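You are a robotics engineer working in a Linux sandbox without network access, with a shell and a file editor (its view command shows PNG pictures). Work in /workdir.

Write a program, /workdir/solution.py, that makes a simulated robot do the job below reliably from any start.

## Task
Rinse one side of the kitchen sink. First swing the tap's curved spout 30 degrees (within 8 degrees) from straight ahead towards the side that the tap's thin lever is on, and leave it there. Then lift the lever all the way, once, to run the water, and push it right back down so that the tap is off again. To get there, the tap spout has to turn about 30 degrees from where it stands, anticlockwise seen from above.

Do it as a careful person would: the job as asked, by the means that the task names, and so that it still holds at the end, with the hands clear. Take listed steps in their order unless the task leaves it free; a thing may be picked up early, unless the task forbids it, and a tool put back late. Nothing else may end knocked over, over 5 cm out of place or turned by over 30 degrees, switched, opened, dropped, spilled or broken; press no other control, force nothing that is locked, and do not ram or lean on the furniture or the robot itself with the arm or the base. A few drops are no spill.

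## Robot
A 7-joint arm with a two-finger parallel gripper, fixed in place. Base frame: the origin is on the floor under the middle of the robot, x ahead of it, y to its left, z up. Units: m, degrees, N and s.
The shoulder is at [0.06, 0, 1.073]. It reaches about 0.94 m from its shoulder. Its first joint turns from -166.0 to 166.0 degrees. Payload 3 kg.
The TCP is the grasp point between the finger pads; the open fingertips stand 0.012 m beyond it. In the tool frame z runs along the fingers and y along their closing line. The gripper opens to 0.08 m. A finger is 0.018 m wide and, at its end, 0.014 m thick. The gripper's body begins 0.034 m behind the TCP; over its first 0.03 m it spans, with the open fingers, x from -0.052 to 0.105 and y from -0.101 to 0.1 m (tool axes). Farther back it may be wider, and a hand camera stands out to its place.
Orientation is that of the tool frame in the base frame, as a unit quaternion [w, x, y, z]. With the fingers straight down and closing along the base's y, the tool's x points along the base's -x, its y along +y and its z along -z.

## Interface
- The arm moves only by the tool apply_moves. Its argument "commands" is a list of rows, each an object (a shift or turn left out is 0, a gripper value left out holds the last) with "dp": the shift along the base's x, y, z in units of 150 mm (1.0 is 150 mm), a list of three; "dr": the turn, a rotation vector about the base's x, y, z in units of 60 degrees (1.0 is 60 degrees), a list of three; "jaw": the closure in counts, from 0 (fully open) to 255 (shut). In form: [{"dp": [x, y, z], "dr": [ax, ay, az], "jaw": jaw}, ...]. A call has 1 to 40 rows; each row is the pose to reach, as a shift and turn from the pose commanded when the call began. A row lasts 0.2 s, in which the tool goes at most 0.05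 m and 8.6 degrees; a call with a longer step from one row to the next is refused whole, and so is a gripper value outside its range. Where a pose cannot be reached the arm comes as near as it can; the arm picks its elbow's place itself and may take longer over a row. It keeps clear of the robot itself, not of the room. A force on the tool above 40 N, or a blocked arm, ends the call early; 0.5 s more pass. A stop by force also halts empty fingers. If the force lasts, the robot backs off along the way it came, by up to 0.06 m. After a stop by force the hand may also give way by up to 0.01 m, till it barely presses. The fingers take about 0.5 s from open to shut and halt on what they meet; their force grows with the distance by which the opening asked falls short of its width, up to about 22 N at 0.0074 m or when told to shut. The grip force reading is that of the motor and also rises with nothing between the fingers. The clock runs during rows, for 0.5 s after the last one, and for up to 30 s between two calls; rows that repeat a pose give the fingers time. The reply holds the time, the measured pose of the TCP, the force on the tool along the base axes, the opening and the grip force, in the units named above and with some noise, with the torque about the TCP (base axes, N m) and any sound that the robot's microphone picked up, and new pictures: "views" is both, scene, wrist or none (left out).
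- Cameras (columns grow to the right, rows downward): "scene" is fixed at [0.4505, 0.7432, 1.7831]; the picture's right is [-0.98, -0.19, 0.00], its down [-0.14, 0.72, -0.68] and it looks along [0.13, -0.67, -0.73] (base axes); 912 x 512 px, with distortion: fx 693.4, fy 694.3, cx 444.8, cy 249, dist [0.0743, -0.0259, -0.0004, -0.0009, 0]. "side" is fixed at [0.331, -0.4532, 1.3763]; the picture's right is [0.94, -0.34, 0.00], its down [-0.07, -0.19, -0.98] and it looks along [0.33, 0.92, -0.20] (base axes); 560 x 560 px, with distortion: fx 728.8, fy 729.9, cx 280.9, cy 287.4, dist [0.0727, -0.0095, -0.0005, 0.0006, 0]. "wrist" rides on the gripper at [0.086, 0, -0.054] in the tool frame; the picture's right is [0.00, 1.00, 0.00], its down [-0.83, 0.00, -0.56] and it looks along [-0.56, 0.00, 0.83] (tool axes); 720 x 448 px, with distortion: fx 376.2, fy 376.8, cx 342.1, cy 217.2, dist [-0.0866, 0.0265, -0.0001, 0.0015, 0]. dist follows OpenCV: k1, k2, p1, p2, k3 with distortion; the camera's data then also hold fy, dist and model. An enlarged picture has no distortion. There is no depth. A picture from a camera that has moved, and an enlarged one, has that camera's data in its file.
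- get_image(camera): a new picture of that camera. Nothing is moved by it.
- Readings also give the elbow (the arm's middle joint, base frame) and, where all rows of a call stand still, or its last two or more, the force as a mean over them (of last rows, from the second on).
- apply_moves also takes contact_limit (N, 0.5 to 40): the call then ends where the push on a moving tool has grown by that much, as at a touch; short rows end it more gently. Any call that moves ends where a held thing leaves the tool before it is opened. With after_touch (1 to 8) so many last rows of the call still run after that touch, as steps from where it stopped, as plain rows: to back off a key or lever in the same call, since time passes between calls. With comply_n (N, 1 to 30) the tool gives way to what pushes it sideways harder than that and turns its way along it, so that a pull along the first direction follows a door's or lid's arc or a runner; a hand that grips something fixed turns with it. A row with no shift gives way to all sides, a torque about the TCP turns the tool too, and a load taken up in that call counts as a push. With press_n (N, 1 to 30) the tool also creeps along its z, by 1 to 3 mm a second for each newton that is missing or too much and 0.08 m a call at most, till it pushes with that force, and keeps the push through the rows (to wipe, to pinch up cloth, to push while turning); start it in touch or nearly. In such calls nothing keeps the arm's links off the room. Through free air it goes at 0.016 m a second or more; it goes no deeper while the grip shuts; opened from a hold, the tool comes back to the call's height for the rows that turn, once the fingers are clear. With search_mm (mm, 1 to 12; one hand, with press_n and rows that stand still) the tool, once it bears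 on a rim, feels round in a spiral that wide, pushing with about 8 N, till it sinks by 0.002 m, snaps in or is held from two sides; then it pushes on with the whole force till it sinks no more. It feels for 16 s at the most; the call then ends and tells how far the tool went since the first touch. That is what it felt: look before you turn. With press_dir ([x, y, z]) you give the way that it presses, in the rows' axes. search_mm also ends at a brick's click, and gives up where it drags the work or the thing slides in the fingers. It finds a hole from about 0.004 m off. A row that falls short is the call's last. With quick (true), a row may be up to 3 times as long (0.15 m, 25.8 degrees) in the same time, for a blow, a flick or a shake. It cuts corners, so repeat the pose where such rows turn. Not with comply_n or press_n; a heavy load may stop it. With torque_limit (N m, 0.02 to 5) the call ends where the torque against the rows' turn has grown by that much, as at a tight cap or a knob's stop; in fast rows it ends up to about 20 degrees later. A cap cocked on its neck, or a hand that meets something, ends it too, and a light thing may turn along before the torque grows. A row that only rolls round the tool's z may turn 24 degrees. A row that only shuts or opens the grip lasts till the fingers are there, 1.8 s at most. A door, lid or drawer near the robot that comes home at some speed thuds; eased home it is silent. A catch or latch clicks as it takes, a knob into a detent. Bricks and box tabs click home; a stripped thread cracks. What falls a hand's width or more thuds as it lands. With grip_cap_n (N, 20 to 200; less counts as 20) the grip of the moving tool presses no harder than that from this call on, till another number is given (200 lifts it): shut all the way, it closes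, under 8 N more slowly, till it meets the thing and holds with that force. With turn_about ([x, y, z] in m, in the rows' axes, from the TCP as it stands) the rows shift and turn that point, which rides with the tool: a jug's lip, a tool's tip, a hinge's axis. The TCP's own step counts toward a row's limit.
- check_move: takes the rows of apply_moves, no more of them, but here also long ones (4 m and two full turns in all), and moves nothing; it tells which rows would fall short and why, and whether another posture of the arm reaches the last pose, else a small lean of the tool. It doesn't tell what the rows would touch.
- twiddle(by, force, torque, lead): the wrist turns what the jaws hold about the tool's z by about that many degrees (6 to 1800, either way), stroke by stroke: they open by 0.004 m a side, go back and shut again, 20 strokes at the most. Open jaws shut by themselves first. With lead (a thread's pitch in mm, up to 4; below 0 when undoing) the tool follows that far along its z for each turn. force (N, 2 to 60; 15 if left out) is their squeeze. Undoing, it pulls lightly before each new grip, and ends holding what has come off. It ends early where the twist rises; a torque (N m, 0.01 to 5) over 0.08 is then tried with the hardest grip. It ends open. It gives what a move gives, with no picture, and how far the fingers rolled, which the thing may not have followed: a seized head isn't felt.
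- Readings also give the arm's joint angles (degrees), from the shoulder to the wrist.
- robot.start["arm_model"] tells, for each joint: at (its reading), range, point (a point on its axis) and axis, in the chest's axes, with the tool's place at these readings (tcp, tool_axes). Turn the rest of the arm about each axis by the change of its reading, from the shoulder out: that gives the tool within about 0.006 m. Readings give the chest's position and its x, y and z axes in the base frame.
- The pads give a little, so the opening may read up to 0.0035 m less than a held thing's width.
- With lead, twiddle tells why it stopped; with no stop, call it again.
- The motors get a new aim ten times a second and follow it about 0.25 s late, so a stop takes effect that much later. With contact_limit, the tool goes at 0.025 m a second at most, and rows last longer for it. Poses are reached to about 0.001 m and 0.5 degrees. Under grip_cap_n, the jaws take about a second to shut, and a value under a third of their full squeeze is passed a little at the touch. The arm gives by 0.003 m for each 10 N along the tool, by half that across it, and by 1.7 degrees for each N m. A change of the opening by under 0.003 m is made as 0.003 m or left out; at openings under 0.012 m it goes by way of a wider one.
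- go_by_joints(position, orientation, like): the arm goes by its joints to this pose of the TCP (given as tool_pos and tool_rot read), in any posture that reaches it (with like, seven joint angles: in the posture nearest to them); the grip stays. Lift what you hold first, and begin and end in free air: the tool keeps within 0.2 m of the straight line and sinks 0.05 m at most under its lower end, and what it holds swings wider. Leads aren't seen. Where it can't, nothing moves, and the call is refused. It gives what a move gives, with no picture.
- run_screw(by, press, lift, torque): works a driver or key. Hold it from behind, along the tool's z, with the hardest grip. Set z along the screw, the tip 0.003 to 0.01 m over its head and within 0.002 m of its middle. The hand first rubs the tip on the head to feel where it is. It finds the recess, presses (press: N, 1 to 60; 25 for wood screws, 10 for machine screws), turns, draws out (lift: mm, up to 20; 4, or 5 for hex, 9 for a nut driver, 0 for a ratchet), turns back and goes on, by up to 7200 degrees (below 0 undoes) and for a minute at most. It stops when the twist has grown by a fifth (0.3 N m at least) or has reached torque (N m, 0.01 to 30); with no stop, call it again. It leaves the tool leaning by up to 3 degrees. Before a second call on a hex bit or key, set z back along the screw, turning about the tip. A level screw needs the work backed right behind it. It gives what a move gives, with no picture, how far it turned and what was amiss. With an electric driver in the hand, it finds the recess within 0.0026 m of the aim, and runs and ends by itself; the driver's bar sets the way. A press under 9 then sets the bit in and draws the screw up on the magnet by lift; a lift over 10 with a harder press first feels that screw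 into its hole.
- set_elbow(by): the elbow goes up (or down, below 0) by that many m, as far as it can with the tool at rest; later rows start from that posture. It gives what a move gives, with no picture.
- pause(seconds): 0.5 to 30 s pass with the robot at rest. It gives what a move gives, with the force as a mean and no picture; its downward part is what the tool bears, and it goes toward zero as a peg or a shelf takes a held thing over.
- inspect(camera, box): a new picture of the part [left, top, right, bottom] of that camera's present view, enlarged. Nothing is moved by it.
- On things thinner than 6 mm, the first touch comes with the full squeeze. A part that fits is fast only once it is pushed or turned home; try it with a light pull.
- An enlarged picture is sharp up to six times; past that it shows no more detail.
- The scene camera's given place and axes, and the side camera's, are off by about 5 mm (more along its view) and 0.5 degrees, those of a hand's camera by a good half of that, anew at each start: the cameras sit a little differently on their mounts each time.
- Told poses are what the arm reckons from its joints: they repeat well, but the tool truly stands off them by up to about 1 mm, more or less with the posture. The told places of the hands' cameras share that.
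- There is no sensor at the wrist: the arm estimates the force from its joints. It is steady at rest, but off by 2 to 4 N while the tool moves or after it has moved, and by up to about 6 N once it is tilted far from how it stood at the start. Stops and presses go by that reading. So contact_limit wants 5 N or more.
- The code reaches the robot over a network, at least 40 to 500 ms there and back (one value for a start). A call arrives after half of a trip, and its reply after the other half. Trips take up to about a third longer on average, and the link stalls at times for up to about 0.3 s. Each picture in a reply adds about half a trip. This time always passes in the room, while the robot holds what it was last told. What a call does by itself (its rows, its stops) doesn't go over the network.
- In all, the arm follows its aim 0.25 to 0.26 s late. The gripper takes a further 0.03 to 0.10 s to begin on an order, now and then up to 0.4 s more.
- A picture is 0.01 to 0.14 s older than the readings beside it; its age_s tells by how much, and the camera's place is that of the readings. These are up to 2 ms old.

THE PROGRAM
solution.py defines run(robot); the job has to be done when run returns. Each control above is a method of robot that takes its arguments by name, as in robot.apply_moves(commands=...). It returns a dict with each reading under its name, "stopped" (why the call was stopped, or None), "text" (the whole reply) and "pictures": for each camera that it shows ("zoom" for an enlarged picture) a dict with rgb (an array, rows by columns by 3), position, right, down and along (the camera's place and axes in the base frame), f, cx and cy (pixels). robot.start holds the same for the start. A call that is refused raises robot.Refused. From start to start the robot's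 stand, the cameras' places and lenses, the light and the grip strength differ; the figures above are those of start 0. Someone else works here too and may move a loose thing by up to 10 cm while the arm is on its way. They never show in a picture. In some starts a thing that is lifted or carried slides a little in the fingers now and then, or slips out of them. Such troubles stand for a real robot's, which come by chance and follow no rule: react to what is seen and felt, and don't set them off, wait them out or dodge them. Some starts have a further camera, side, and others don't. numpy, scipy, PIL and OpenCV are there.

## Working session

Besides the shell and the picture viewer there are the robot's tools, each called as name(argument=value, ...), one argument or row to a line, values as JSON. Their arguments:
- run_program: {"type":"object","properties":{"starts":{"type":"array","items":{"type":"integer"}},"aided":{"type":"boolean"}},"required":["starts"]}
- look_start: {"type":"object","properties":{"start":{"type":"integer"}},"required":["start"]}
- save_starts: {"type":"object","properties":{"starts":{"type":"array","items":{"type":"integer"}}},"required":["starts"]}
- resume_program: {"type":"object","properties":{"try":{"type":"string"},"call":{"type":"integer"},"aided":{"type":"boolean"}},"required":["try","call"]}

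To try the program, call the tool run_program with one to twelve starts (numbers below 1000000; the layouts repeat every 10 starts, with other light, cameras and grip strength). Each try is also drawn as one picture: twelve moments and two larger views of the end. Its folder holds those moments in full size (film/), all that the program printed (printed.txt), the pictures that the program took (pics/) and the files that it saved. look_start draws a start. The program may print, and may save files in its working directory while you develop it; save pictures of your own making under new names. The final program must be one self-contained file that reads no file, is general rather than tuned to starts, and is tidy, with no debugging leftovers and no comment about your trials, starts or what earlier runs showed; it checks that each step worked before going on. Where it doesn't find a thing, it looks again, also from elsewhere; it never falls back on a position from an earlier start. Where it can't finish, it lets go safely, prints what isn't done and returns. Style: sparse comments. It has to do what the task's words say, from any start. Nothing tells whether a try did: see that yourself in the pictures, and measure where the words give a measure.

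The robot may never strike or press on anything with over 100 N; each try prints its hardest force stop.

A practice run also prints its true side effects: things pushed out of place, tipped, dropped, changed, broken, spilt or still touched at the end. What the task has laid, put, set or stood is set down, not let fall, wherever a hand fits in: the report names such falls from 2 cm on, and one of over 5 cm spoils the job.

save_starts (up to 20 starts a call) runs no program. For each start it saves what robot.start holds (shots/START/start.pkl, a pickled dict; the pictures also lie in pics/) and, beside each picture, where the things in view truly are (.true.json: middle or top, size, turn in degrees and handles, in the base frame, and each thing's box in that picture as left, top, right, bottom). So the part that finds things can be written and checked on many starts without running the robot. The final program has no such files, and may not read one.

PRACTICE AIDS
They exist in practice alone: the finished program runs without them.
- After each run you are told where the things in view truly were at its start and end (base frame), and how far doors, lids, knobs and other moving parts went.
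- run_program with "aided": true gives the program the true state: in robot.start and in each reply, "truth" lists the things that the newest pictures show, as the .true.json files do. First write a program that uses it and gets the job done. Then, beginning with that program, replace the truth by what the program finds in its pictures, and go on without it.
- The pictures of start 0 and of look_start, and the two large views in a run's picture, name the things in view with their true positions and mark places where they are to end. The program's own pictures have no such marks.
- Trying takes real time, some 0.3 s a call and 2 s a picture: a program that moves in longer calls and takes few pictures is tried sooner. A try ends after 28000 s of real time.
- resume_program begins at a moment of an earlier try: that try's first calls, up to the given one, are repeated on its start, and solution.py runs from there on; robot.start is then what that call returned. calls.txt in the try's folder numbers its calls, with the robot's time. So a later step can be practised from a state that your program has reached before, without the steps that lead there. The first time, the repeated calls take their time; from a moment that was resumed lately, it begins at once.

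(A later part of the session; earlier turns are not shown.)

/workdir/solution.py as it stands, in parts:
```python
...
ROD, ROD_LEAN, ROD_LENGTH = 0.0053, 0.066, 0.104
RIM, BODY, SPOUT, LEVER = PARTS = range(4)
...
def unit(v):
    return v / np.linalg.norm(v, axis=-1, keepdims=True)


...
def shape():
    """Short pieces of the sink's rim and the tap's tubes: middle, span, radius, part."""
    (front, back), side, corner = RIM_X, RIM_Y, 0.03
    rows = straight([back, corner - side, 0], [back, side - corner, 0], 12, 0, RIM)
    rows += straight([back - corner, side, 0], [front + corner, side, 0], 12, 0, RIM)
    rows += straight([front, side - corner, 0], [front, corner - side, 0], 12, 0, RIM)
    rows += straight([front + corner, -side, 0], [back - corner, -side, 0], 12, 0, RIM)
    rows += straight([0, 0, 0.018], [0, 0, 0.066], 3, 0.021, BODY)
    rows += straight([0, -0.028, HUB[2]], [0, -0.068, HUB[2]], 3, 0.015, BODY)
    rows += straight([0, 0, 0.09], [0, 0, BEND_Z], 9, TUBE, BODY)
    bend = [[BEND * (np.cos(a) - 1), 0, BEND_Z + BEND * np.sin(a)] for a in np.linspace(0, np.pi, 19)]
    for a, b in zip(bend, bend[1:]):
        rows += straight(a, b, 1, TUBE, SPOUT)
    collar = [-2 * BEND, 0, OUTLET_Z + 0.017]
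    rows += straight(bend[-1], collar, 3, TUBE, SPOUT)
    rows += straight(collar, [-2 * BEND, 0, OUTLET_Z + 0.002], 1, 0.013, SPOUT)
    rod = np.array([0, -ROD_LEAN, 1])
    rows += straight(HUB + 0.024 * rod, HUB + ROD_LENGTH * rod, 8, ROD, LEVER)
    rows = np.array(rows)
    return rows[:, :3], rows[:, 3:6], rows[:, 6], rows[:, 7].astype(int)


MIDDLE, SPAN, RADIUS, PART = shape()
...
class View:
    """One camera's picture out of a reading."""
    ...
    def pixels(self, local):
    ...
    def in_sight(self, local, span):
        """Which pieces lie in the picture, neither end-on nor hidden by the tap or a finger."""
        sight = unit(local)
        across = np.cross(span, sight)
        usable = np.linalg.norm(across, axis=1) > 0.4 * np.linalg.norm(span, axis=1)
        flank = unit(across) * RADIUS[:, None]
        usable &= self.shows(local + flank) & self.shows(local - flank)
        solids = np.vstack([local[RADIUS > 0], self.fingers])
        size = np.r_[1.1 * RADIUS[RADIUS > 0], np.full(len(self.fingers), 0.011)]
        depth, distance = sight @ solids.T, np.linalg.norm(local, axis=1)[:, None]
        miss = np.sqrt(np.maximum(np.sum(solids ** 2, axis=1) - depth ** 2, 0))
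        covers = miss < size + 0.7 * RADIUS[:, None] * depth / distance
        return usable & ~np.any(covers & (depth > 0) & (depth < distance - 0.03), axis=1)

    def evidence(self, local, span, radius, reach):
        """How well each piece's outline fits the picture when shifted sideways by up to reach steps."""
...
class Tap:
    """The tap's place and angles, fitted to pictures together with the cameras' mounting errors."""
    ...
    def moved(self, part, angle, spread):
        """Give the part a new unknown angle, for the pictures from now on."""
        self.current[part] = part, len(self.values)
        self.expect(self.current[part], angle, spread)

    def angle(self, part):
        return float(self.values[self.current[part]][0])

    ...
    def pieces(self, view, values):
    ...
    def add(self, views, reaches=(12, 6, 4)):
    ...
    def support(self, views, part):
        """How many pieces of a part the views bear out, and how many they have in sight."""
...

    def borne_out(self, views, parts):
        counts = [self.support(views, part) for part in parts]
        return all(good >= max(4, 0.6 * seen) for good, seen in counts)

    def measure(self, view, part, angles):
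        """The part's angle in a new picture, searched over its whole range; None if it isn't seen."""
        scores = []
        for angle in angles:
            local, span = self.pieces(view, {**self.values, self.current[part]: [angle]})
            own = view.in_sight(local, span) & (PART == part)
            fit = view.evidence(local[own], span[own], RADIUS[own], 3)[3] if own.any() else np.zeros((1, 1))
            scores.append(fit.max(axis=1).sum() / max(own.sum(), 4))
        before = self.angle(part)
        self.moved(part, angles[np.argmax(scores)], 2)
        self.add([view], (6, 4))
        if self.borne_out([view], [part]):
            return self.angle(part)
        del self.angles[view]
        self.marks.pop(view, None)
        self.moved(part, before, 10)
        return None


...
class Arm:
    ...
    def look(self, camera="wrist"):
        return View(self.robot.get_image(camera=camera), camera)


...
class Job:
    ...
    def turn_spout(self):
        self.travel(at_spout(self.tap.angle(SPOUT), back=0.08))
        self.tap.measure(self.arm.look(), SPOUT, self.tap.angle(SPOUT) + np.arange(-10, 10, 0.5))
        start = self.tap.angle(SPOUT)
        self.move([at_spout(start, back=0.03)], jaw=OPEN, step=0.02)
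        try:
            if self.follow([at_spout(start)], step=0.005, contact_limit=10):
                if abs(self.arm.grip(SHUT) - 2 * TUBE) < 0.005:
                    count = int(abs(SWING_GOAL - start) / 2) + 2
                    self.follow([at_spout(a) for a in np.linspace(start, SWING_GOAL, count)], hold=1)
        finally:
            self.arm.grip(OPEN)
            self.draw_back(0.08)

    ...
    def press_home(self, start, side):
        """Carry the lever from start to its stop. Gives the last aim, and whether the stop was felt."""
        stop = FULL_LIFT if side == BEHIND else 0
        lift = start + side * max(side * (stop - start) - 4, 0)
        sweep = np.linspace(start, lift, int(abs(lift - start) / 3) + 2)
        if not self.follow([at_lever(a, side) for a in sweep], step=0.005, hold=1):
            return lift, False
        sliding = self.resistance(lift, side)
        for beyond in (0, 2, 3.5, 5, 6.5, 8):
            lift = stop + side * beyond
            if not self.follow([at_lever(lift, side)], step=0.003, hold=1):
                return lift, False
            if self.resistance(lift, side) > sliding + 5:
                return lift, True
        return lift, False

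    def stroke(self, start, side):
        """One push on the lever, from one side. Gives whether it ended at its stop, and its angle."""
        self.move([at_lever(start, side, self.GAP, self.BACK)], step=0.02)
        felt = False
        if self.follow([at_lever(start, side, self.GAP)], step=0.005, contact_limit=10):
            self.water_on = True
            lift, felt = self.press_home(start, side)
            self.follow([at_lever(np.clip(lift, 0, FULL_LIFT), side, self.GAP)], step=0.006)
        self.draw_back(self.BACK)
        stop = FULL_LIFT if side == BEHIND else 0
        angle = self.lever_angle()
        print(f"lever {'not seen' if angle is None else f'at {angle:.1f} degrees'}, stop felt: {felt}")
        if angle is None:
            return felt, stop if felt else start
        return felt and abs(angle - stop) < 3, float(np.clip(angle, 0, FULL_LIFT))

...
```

```bash
cd /workdir && python - <<'E'
import re
s=open('solution.py').read()
s=s.replace("return View(self.robot.get_image(camera=camera), camera)","return View({**self.reading, **self.robot.get_image(camera=camera)}, camera)")
open('solution.py','w').write(s)
E
cat > dev/t_lev.py <<'E'
import sys,pickle,time,glob;sys.path.insert(0,'.')
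from solution import *
np.set_printoptions(suppress=True,precision=2,linewidth=200)
ims=[]
for f in sorted(glob.glob('runs/004_*/log.pkl')):
    L=pickle.load(open(f,'rb'));o,yaw=L[0][2:];T=np.array([o[0],o[1],.91,yaw])
    P={t:View(r,'wrist') for t,r,_,_ in L if r.get('pictures')}
    tap=Tap(T)
    tap.add([P['lookR'],P['lookL']],(40,24,12,6,4))
    tap.measure(P['lookR2'],SPOUT,np.arange(-20,65,.5))
    tap.add([P['preL']]);tap.add([P['preL2']])
    v=P['outL']
    tap.moved(LEVER,40,1)
    local,span=tap.pieces(v,tap.values)
    own=PART==LEVER
    ok=v.in_sight(local,span)
    uv,n,step,fit=v.evidence(local[own],span[own],RADIUS[own],4)
    print(f,ok[own].astype(int),fit.max(1),fit.argmax(1)-5)
    im=v.data['rgb'].copy()
    for p,k in zip(v.pixels(local),ok):
        cv2.circle(im,(int(p[0]),int(p[1])),2,(0,255,0) if k else (255,0,0),-1)
    ims.append(cv2.resize(im,(540,336),interpolation=cv2.INTER_AREA))
cv2.imwrite('dev/a.png',np.vstack([np.hstack(ims[i:i+2]) for i in(0,2,4)])[...,::-1])
E
python dev/t_lev.py
```

```text
runs/004_start1/log.pkl [1 1 1 1 1 1 1 1] [0.35 0.22 0.3  0.25 0.15 0.39 0.51 0.42] [ 2  3  1  3 -5  5  1  2]
runs/004_start14/log.pkl [1 1 1 1 1 1 1 1] [0.26 0.33 0.26 0.15 0.24 0.64 0.47 0.71] [-2 -3  0  3  2 -2 -3 -2]
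runs/004_start18/log.pkl [1 1 1 1 1 1 1 1] [0.15 0.42 0.21 0.08 0.11 0.75 0.37 0.6 ] [ 4 -3 -2 -5 -3 -3 -3 -2]
runs/004_start19/log.pkl [1 1 1 1 1 1 1 1] [ 0.11  0.21  0.21  0.21 -0.04  0.3   0.44  0.47] [-5 -4 -4 -4  5  5 -5 -5]
runs/004_start2/log.pkl [1 1 1 1 1 1 1 1] [0.21 0.25 0.16 0.27 0.37 0.2  0.27 0.24] [ 3  3  3  4  5  3  3 -5]
runs/004_start7/log.pkl [1 1 1 1 1 1 1 1] [0.21 0.25 0.17 0.23 0.14 0.19 0.26 0.22] [ 5  5 -5 -5  5  4  5 -5]
```

View /workdir/dev/a.png

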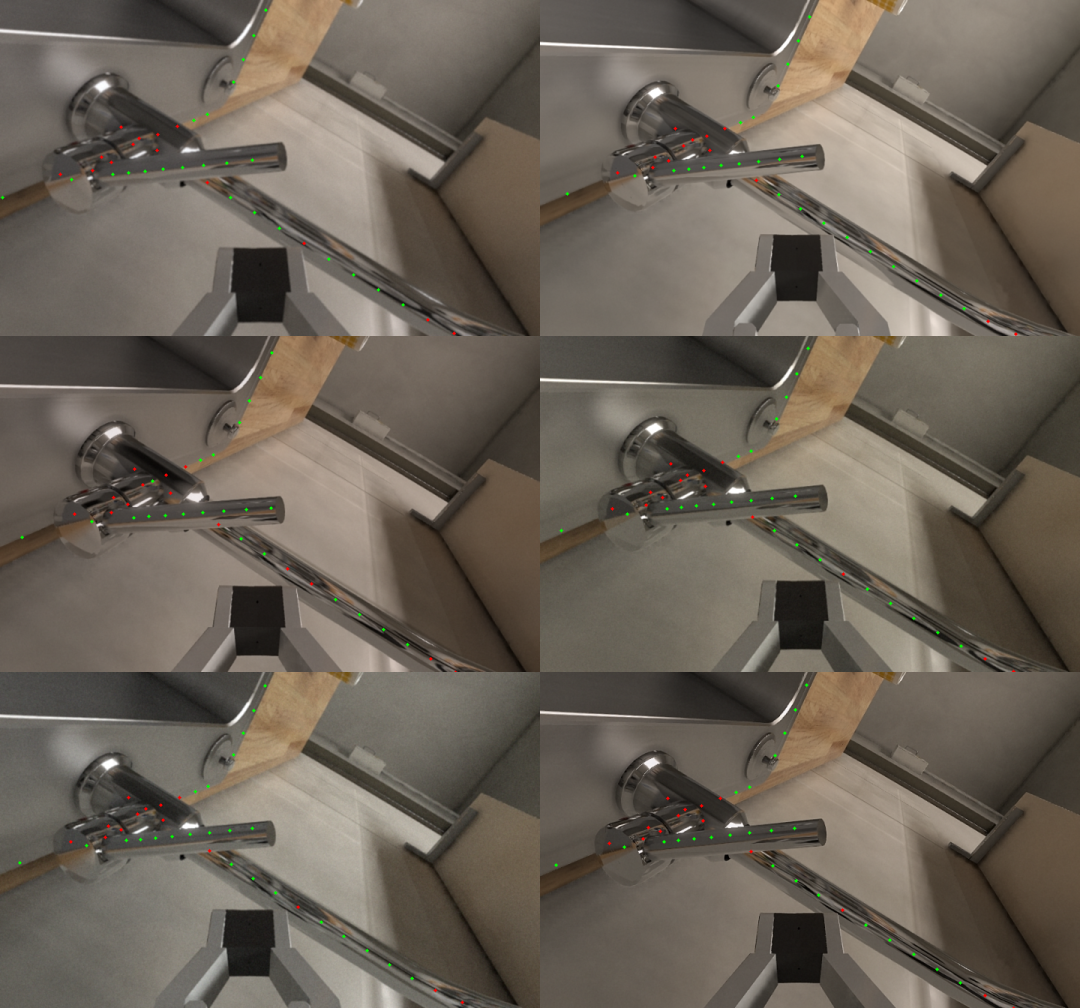

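```bash
cd /workdir && cat > dev/t_lev2.py <<'E'
import sys,pickle,time,glob;sys.path.insert(0,'.')
from solution import *
np.set_printoptions(suppress=True,precision=1,linewidth=200)
ims=[]
for f in sorted(glob.glob('runs/004_*/log.pkl')):
    L=pickle.load(open(f,'rb'));o,yaw=L[0][2:];T=np.array([o[0],o[1],.91,yaw])
    P={t:View(r,'wrist') for t,r,_,_ in L if r.get('pictures')}
    tap=Tap(T)
    tap.add([P['lookR'],P['lookL']],(40,24,12,6,4))
    tap.measure(P['pre'],SPOUT,np.arange(-20,65,.5))
    tap.measure(P['lookR2'],SPOUT,np.arange(-20,65,.5))
    tap.add([P['preL']]);tap.add([P['preL2']])
    print(f,(tap.values['place']-T)*[1000,1000,1000,1],tap.values['wrist']*[1000,1000,1000,1,1,1],[ '%d/%d'%tap.support([P[k]],p) for k in('preL','preL2') for p in (BODY,LEVER)])
    row=[]
    for tag,a in(('preL2',0),('outL',40)):
        v=P[tag]
        tap.angles.pop(v,None)
        tap.moved(LEVER,a,1)
        local,span=tap.pieces(v,tap.values)
        im=v.data['rgb'].copy()
        fl=unit(np.cross(span,local))*RADIUS[:,None]
        for s in(-1,1):
          for p,k in zip(v.pixels(local+s*fl),PART):
            if k: cv2.circle(im,(int(round(p[0])),int(round(p[1]))),1,(0,255,0) if k==LEVER else (255,0,0),-1)
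        c=v.pixels(local[PART==LEVER]).mean(0).astype(int)
        x0=np.clip(c[0]-200,0,320);y0=np.clip(c[1]-90,0,448-180)
        row.append(im[y0:y0+180,x0:x0+400])
    ims.append(np.hstack(row))
cv2.imwrite('dev/a.png',np.vstack(ims)[...,::-1])
E
python dev/t_lev2.py
```

```text
runs/004_start1/log.pkl [ 1.6  1.9 -3.8  0.2] [ 0.1  0.8 11.6  0.   0.   0.1] ['9/12', '8/8', '9/12', '8/8']
runs/004_start14/log.pkl [ 0.9  1.4 -0.4 -0.2] [ 1.4  3.5 -4.   0.2 -0.3  0.1] ['13/13', '8/8', '9/12', '8/8']
runs/004_start18/log.pkl [ 1.6 -2.2  1.1 -0.5] [-2.  -2.5  0.2 -0.4 -0.2 -0.2] ['12/14', '8/8', '11/12', '8/8']
runs/004_start19/log.pkl [-0.5  1.  -3.6  0.3] [ 0.5 -0.8  0.2  0.  -0.   0.1] ['10/12', '8/8', '12/12', '8/8']
runs/004_start2/log.pkl [ 0.3  0.9 -1.   0.3] [ 2.6  3.8 -3.3  0.3  0.3 -0.1] ['2/12', '1/8', '9/12', '8/8']
runs/004_start7/log.pkl [ 1.1  0.7 -2.2 -0.2] [ 1.3  1.7  1.8  0.   0.1 -0.2] ['9/12', '8/8', '12/12', '8/8']
```

View /workdir/dev/a.png

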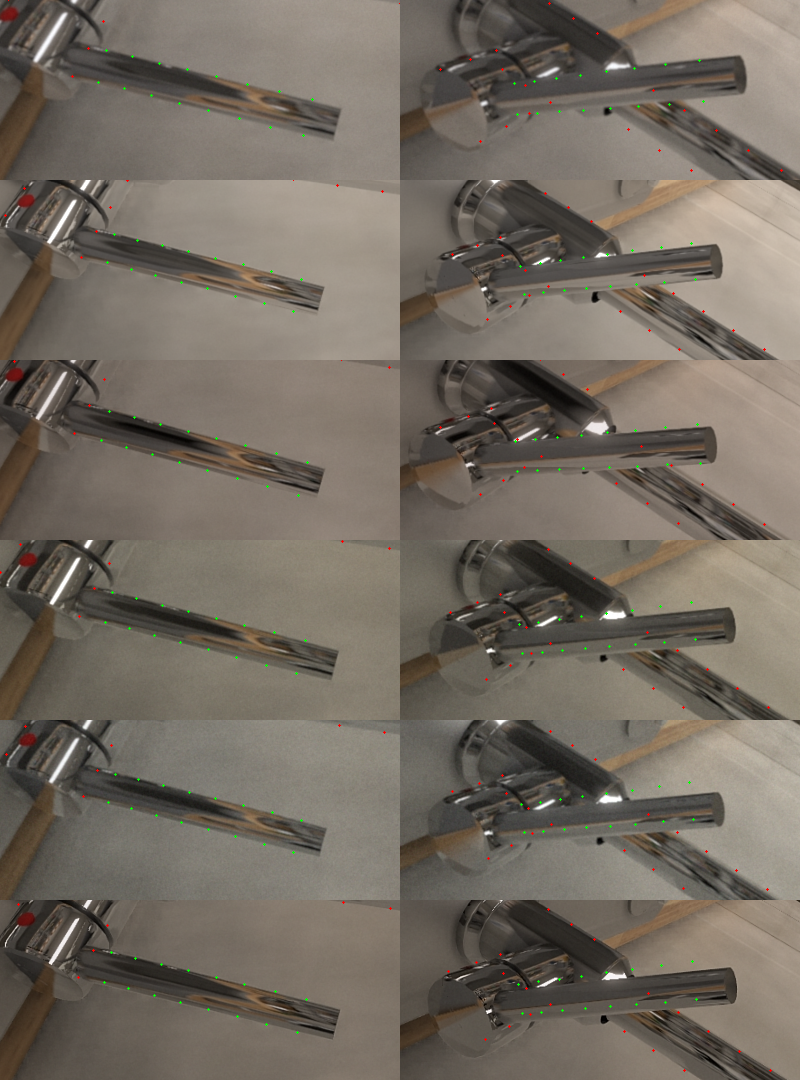

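```bash
cd /workdir && python - <<'E'
s=open('solution.py').read()
s=s.replace("HUB + ROD_LENGTH * rod, 8, ROD, LEVER)","HUB + ROD_LENGTH * rod, 14, ROD, LEVER)")
s=s.replace("(depth < distance - 0.03), axis=1)","(np.abs(depth - distance) > 0.03), axis=1)")
s=s.replace('"""Which pieces lie in the picture, neither end-on nor hidden by the tap or a finger."""','"""Which pieces lie in the picture, neither end-on nor overlapping the tap or a finger."""')
s=s.replace("self.add([view], (6, 4))","self.add([view], (12, 6, 4))")
open('solution.py','w').write(s)
E
python dev/t_fine.py; python - <<'E'
import pickle,glob
for f in sorted(glob.glob('/workdir/runs/004_*/log.pkl')):
    L=pickle.load(open(f,'rb'))
    print([(t,[x['now'] for x in r['truth'] if 'now' in x]) for t,r,_,_ in L if t in('pull20','outL')])
E
```

```text
[ 1.6  3.1 -3.5  0.6] [ 1.6  1.4 -3.5  0.1] [None, 29.6, 0.2, 18.3, None, 0.6, 29.7] 0/0 14/14 0.5s
[ 0.8  2.8 -5.5  0.2] [ 0.8  1.7 -0.4 -0.2] [None, 29.5, -0.0, 18.5, None, 0.3, 29.8] 0/0 14/14 0.3s
[-1.3  0.7 -0.1  0. ] [ 1.9 -2.6  1.7 -0.7] [None, 29.9, 0.3, 18.9, None, -0.1, 30.6] 0/0 13/14 0.4s
[-1.1  0.7 -2.3  0.3] [-0.6  1.6 -3.8  0.5] [None, 29.1, 0.2, 17.3, None, 0.2, 29.6] 0/0 14/14 0.3s
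[ 1.1  0.4 -4.  -0.4] [-1.3  1.7 -2.9  0.6] [None, 30.2, -0.0, 16.9, None, -0.4, 30.1] 0/0 14/14 0.5s
[ 1.1  1.9 -4.  -0.2] [ 1.   1.  -2.4 -0. ] [None, 29.7, 0.1, 17.8, None, 0.1, 29.9] 0/0 14/14 0.4s
[('pull20', [29.9, 18.4]), ('outL', [29.9, 40.0])]
[('pull20', [29.6, 18.7]), ('outL', [29.6, 40.0])]
[('pull20', [29.7, 18.8]), ('outL', [29.7, 40.0])]
[('pull20', [29.7, 18.0]), ('outL', [29.7, 40.0])]
[('pull20', [30.2, 18.3]), ('outL', [30.2, 40.0])]
[('pull20', [29.8, 18.8]), ('outL', [29.8, 40.0])]
```

```bash
cd /workdir && python dev/t_lev.py
```

```text
runs/004_start1/log.pkl [0 0 0 0 0 0 0 0 0 0 0 0 1 1] [0.26 0.3  0.1  0.28 0.14 0.27 0.2  0.19 0.14 0.32 0.4  0.61 0.38 0.63] [ 2  1 -5  1  0  3  4 -5  5  1  1  1  1  1]
runs/004_start14/log.pkl [0 0 0 0 0 0 0 0 0 0 0 1 1 1] [0.24 0.05 0.25 0.21 0.24 0.35 0.13 0.29 0.32 0.48 0.53 0.41 0.75 0.69] [-2  5 -2 -4  0  3 -4 -3 -3 -2 -2 -2 -2 -2]
runs/004_start18/log.pkl [0 0 0 0 0 0 0 0 0 0 0 1 1 1] [0.12 0.22 0.25 0.24 0.27 0.2  0.17 0.15 0.17 0.57 0.64 0.39 0.49 0.65] [ 1 -4 -4 -4 -2 -2 -5 -1 -3 -3 -3 -3 -2 -2]
runs/004_start19/log.pkl [0 0 0 0 0 0 0 0 0 0 0 1 1 1] [ 0.18  0.16  0.24  0.21  0.24  0.31  0.11 -0.02  0.11  0.21  0.48  0.38  0.41  0.68] [ 5 -5 -4  5 -4 -4 -5  5 -5 -5 -5 -5 -5 -5]
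runs/004_start2/log.pkl [0 0 0 0 0 0 0 0 0 0 0 1 1 1] [0.18 0.21 0.22 0.35 0.32 0.24 0.35 0.3  0.33 0.16 0.26 0.3  0.11 0.19] [ 1  2  2  4  3  3  4  4  4  3  1  2  4 -5]
runs/004_start7/log.pkl [0 0 0 0 0 0 0 0 0 0 0 1 1 1] [0.19 0.11 0.23 0.31 0.14 0.23 0.22 0.35 0.18 0.33 0.26 0.26 0.22 0.32] [ 5  5 -5  5 -5  5  5  5  5 -5  5  4  4 -5]
```

```bash
cd /workdir && python - <<'E'
s=open('solution.py').read()
s=s.replace("(np.abs(depth - distance) > 0.03), axis=1)","(depth < distance - 0.03), axis=1)")
s=s.replace('neither end-on nor overlapping the tap or a finger','neither end-on nor hidden by the tap or a finger')
s=s.replace("def borne_out(self, views, parts):","def borne_out(self, views, parts, share=0.6):").replace("max(4, 0.6 * seen)","max(4, share * seen)")
s=s.replace("        if self.borne_out([view], [part]):\n            return self.angle(part)","        if self.borne_out([view], [part], 0.35):\n            return self.angle(part)")
open('solution.py','w').write(s)
E
python dev/t_fine.py
```

```text
[ 1.6  3.1 -3.5  0.6] [ 1.6  1.9 -3.9  0.3] [-0.5, 29.4, 0.1, 18.7, 40.7, 0.5, 29.9] 7/14 14/14 0.5s
[ 0.8  2.8 -5.5  0.2] [ 0.8  1.6 -0.2 -0.2] [0.3, 29.6, -0.0, 18.4, 39.5, 0.3, 29.7] 10/14 14/14 0.4s
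[-1.3  0.7 -0.1  0. ] [ 1.7 -2.3  1.4 -0.6] [0.3, 30.0, 0.2, 18.4, 39.0, 0.0, 30.4] 9/14 14/14 0.6s
[-1.1  0.7 -2.3  0.3] [-0.5  1.1 -3.3  0.1] [-0.1, 29.4, 0.1, 17.1, 42.2, 0.1, 29.7] 7/14 14/14 0.4s
[ 1.1  0.4 -4.  -0.4] [-0.1  0.9 -1.2  0.1] [0.0, 30.1, 0.0, 16.8, 37.7, -0.6, 30.0] 9/14 14/14 0.5s
[ 1.1  1.9 -4.  -0.2] [ 1.   0.8 -2.  -0.2] [0.1, 29.7, 0.1, 17.8, 38.4, 0.0, 29.9] 8/14 14/14 0.5s
```

```bash
cd /workdir && python - <<'E'
s=open('solution.py').read()
assert "0.35):" in s and "**self.reading, **self.robot.get_image" in s
s=s.replace("""        self.tap.measure(self.arm.look(), SPOUT, self.tap.angle(SPOUT) + np.arange(-10, 10, 0.5))
""","")
s=s.replace("""        for beyond in (0, 2, 3.5, 5, 6.5, 8):""","""        for beyond in np.arange(0.5, 12, 1.5):""")
s=s.replace("sliding + 5:","sliding + 7:")
s=s.replace("return felt and abs(angle - stop) < 3, float","return abs(angle - stop) < (5 if felt else 1.5), float")
open('solution.py','w').write(s)
E
grep -n "beyond\|5 if felt" solution.py
```

```text
570:        for beyond in np.arange(0.5, 12, 1.5):
571:            lift = stop + side * beyond
592:        return abs(angle - stop) < (5 if felt else 1.5), float(np.clip(angle, 0, FULL_LIFT))
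```

run_program(
  starts=[0],
)

```text
start 0: the program ran to its end; ended at 95 s after 53 calls; force stops 0; side effects: none; picture: runs/007_start0/film.png
truly, at the start (base frame, m): tap spout middle [0.716, 0.35, 1.182], turned to 0.0 degrees (shut 0.0, open 60.0); tap lever middle [0.794, 0.29, 0.982], turned to 0.0 degrees (shut 0.0, open 40.0); tea tin middle [0.713, 0.4, 1.506], turned -87.0 degrees; mug middle [0.714, 0.546, 1.497], turned -92.0 degrees
truly, at the end (base frame, m): tap spout middle [0.726, 0.312, 1.182], turned to 29.3 degrees (shut 0.0, open 60.0); tap lever middle [0.794, 0.29, 0.982], turned to -0.0 degrees (shut 0.0, open 40.0); mug middle [0.714, 0.108, 1.497], turned -86.0 degrees; sponge middle [0.384, -0.07, 0.926]; mug middle [0.713, 0.244, 1.497], turned -91.0 degrees; tea tin middle [0.713, -0.045, 1.506], turned -88.0 degrees; tea tin middle [0.713, 0.4, 1.506], turned -87.0 degrees
truly, parts that move: tap spout turns from 0 (shut) to 60 (open) degrees: 0 at the start, -0.9 to 29.3 on the way, 29.3 at the end; tap lever turns from 0 (shut) to 40 (open) degrees: 0 at the start, 0 to 40 on the way, -0 at the end
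spout at 29.2 degrees
lever at 38.9 degrees, stop felt: True
lever at -0.1 degrees, stop felt: True
spout left at 29.2 degrees
done
```

View /workdir/runs/007_start0/film.png

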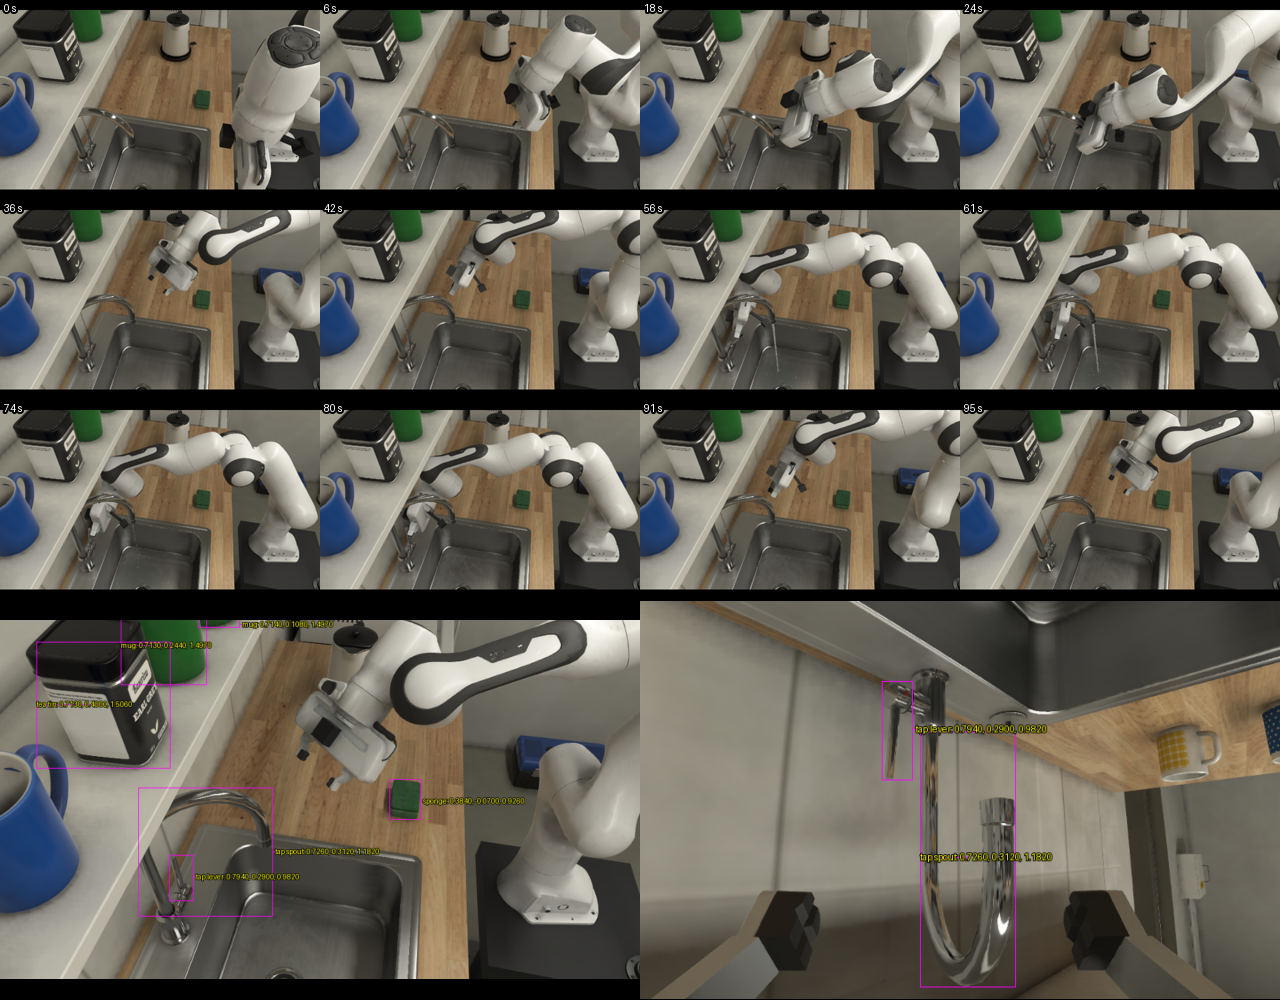

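```bash
cd /workdir && cp solution.py dev/sol_v2.py; paste -sd'|' runs/007_start0/calls.txt; ls runs/007_start0/pics | paste -sd' '; cat dev/sum1.py; sed -n 1,200p dev/arm.py
```

```text
1 4.6 s go_by_joints|2 6.2 s go_by_joints|3 7.8 s go_by_joints|4 8.1 s get_image|5 10.3 s go_by_joints|6 12.2 s go_by_joints|7 14.7 s go_by_joints|8 15.1 s get_image|9 16.8 s go_by_joints|10 18.3 s go_by_joints|11 19.8 s apply_moves|12 21.8 s apply_moves|13 23.8 s apply_moves|14 28.3 s apply_moves|15 30.1 s apply_moves|16 32.3 s apply_moves|17 34.1 s go_by_joints|18 35.9 s go_by_joints|19 36.3 s get_image|20 38.9 s apply_moves|21 40.4 s go_by_joints|22 41.9 s go_by_joints|23 43.2 s go_by_joints|24 44.6 s go_by_joints|25 44.9 s get_image|26 47.1 s apply_moves|27 47.5 s get_image|28 49.0 s apply_moves|29 51.7 s apply_moves|30 55.7 s apply_moves|31 57.4 s apply_moves|32 58.7 s apply_moves|33 59.9 s apply_moves|34 61.4 s apply_moves|35 63.8 s apply_moves|36 64.2 s get_image|37 66.9 s apply_moves|38 69.8 s apply_moves|39 74.1 s apply_moves|40 75.8 s apply_moves|41 77.2 s apply_moves|42 78.5 s apply_moves|43 79.8 s apply_moves|44 81.3 s apply_moves|45 83.0 s apply_moves|46 83.4 s get_image|47 85.8 s apply_moves|48 87.9 s apply_moves|49 89.6 s go_by_joints|50 91.1 s go_by_joints|51 92.7 s go_by_joints|52 94.0 s go_by_joints|53 94.4 s get_image
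000_scene.json 000_scene.png 000_side.json 000_side.png 000_wrist.json 000_wrist.png 005_wrist.json 005_wrist.png 010_wrist.json 010_wrist.png 025_wrist.json 025_wrist.png 032_wrist.json 032_wrist.png 035_wrist.json 035_wrist.png 046_wrist.json 046_wrist.png 059_wrist.json 059_wrist.png 068_wrist.json 068_wrist.png
import sys,pickle,glob;sys.path.insert(0,'dev')
from arm import *
for f in sorted(glob.glob(sys.argv[1]+'/log.pkl')):
    L=pickle.load(open(f,'rb'));sw=0;wat=False;worst={}
    s=''
    for t,r,o,yaw in L:
        if t=='swing':sw=30
        if t=='pull20':wat=True
        if t=='push1':wat=False
        for a,b,c in clear(r['joint angles'],r['width'],o,yaw,sw,wat):
            k=(b,'hand' if c=='hand' else 'arm')
            if a<worst.get(k,(999,))[0]: worst[k]=(a,t)
        if t.startswith('pu'):
            al=float(t[4:]);F=np.array(r['force'])@Rz(yaw);m=np.array([-np.cos(D(al)),0,-np.sin(D(al))])
            s+=f'{t[4:]}:{F@m:.1f}({np.linalg.norm(F):.0f}) '
        if t=='inL':q=r['joint angles']
    print(f,q);print('  ',*[f'{k[0]}/{k[1]}:{v[0]}@{v[1]}' for k,v in sorted(worst.items(),key=lambda x:x[1]) if v[0]<45]);print('  ',s)
import sys;sys.path.insert(0,'dev')
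from geo import *
DH=[(0,0,0),(0,0,-90),(0,.316,90),(.0825,0,90),(-.0825,.384,-90),(0,0,90),(.088,0,90)]
def frames(q):
    q=np.array(q,float);q=[q[0],q[1],q[2],-q[3],q[4],180-q[5],q[6]+45]
    T=np.eye(4);T[:3,3]=[.06,0,1.073];out=[]
    for (a,d,al),t in zip(DH,q):
        ca,sa,ct,s=np.cos(D(al)),np.sin(D(al)),np.cos(D(t)),np.sin(D(t))
        T=T@np.array([[ct,-s,0,a],[s*ca,ct*ca,-sa,-d*sa],[s*sa,ct*sa,ca,d*ca],[0,0,0,1]]);out.append(T)
    E=np.eye(4);E[:3,:3]=Rz(135);E[2,3]=.207
    out.append(T@E);return out
LS={1:[(0,0,.03,.06),(0,0,.08,.06),(0,-.12,0,.06),(0,-.17,0,.06)],
2:[(0,0,-.06,.06),(0,0,-.1,.06),(.08,.06,0,.06),(.08,.02,0,.06)],
3:[(0,0,.02,.06),(0,0,.06,.06),(-.08,.095,0,.06),(-.08,.06,0,.06)],
4:[(0,.03,0,.055),(0,.078,0,.052),(0,0,-.22,.06),(0,.03,-.18,.055),(0,.07,-.14,.035),(0,.08,-.1,.035),(0,.09,-.06,.035)],
5:[(0,0,.009,.055),(0,0,-.005,.05),(.045,0,0,.048),(.088,.035,0,.048),(.088,0,0,.047),(.088,-.03,0,.047)]}
def spheres(q,w):
    T=frames(q);out=[];names=[]
    for i,l in LS.items():
        l=np.array(l);out.append(np.c_[l[:,:3]@T[i][:3,:3].T+T[i][:3,3],l[:,3]]);names+=[f'L{i+1}']*len(l)
    S,F=hand(w)
    out.append(np.c_[S[:,:3]@T[7][:3,:3].T+T[7][:3,3],S[:,3]]);names+=['hand']*len(S)
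    return np.vstack(out),names
def clear(q,w,o,yaw,sw,stream):
    A,names=spheres(q,w);P=(A[:,:3]-o)@Rz(yaw)
    e=env(P,sw,stream)
    e['kettle']=seg(P,(-.2,-.65,.9),(-.2,-.65,1.08))-.09
    m=sorted((round((v-A[:,3]).min()*1000),k,names[(v-A[:,3]).argmin()]) for k,v in e.items())
    return m
if __name__=='__main__':
    import pickle
    for t,r,o,yaw in pickle.load(open(sys.argv[1],'rb')):
        tr={t['name']:t['now'] for t in r.get('truth',[]) if 'now' in t}
        T=frames(r['joint angles'])[7]
        print(t,np.round((T[:3,3]-r['tool_pos'])*1000),*[f'{a}:{b}/{c}' for a,b,c in clear(r['joint angles'],r['width'],o,yaw,tr.get('tap spout',0),tr.get('tap lever',0)>1)[:4]])
```

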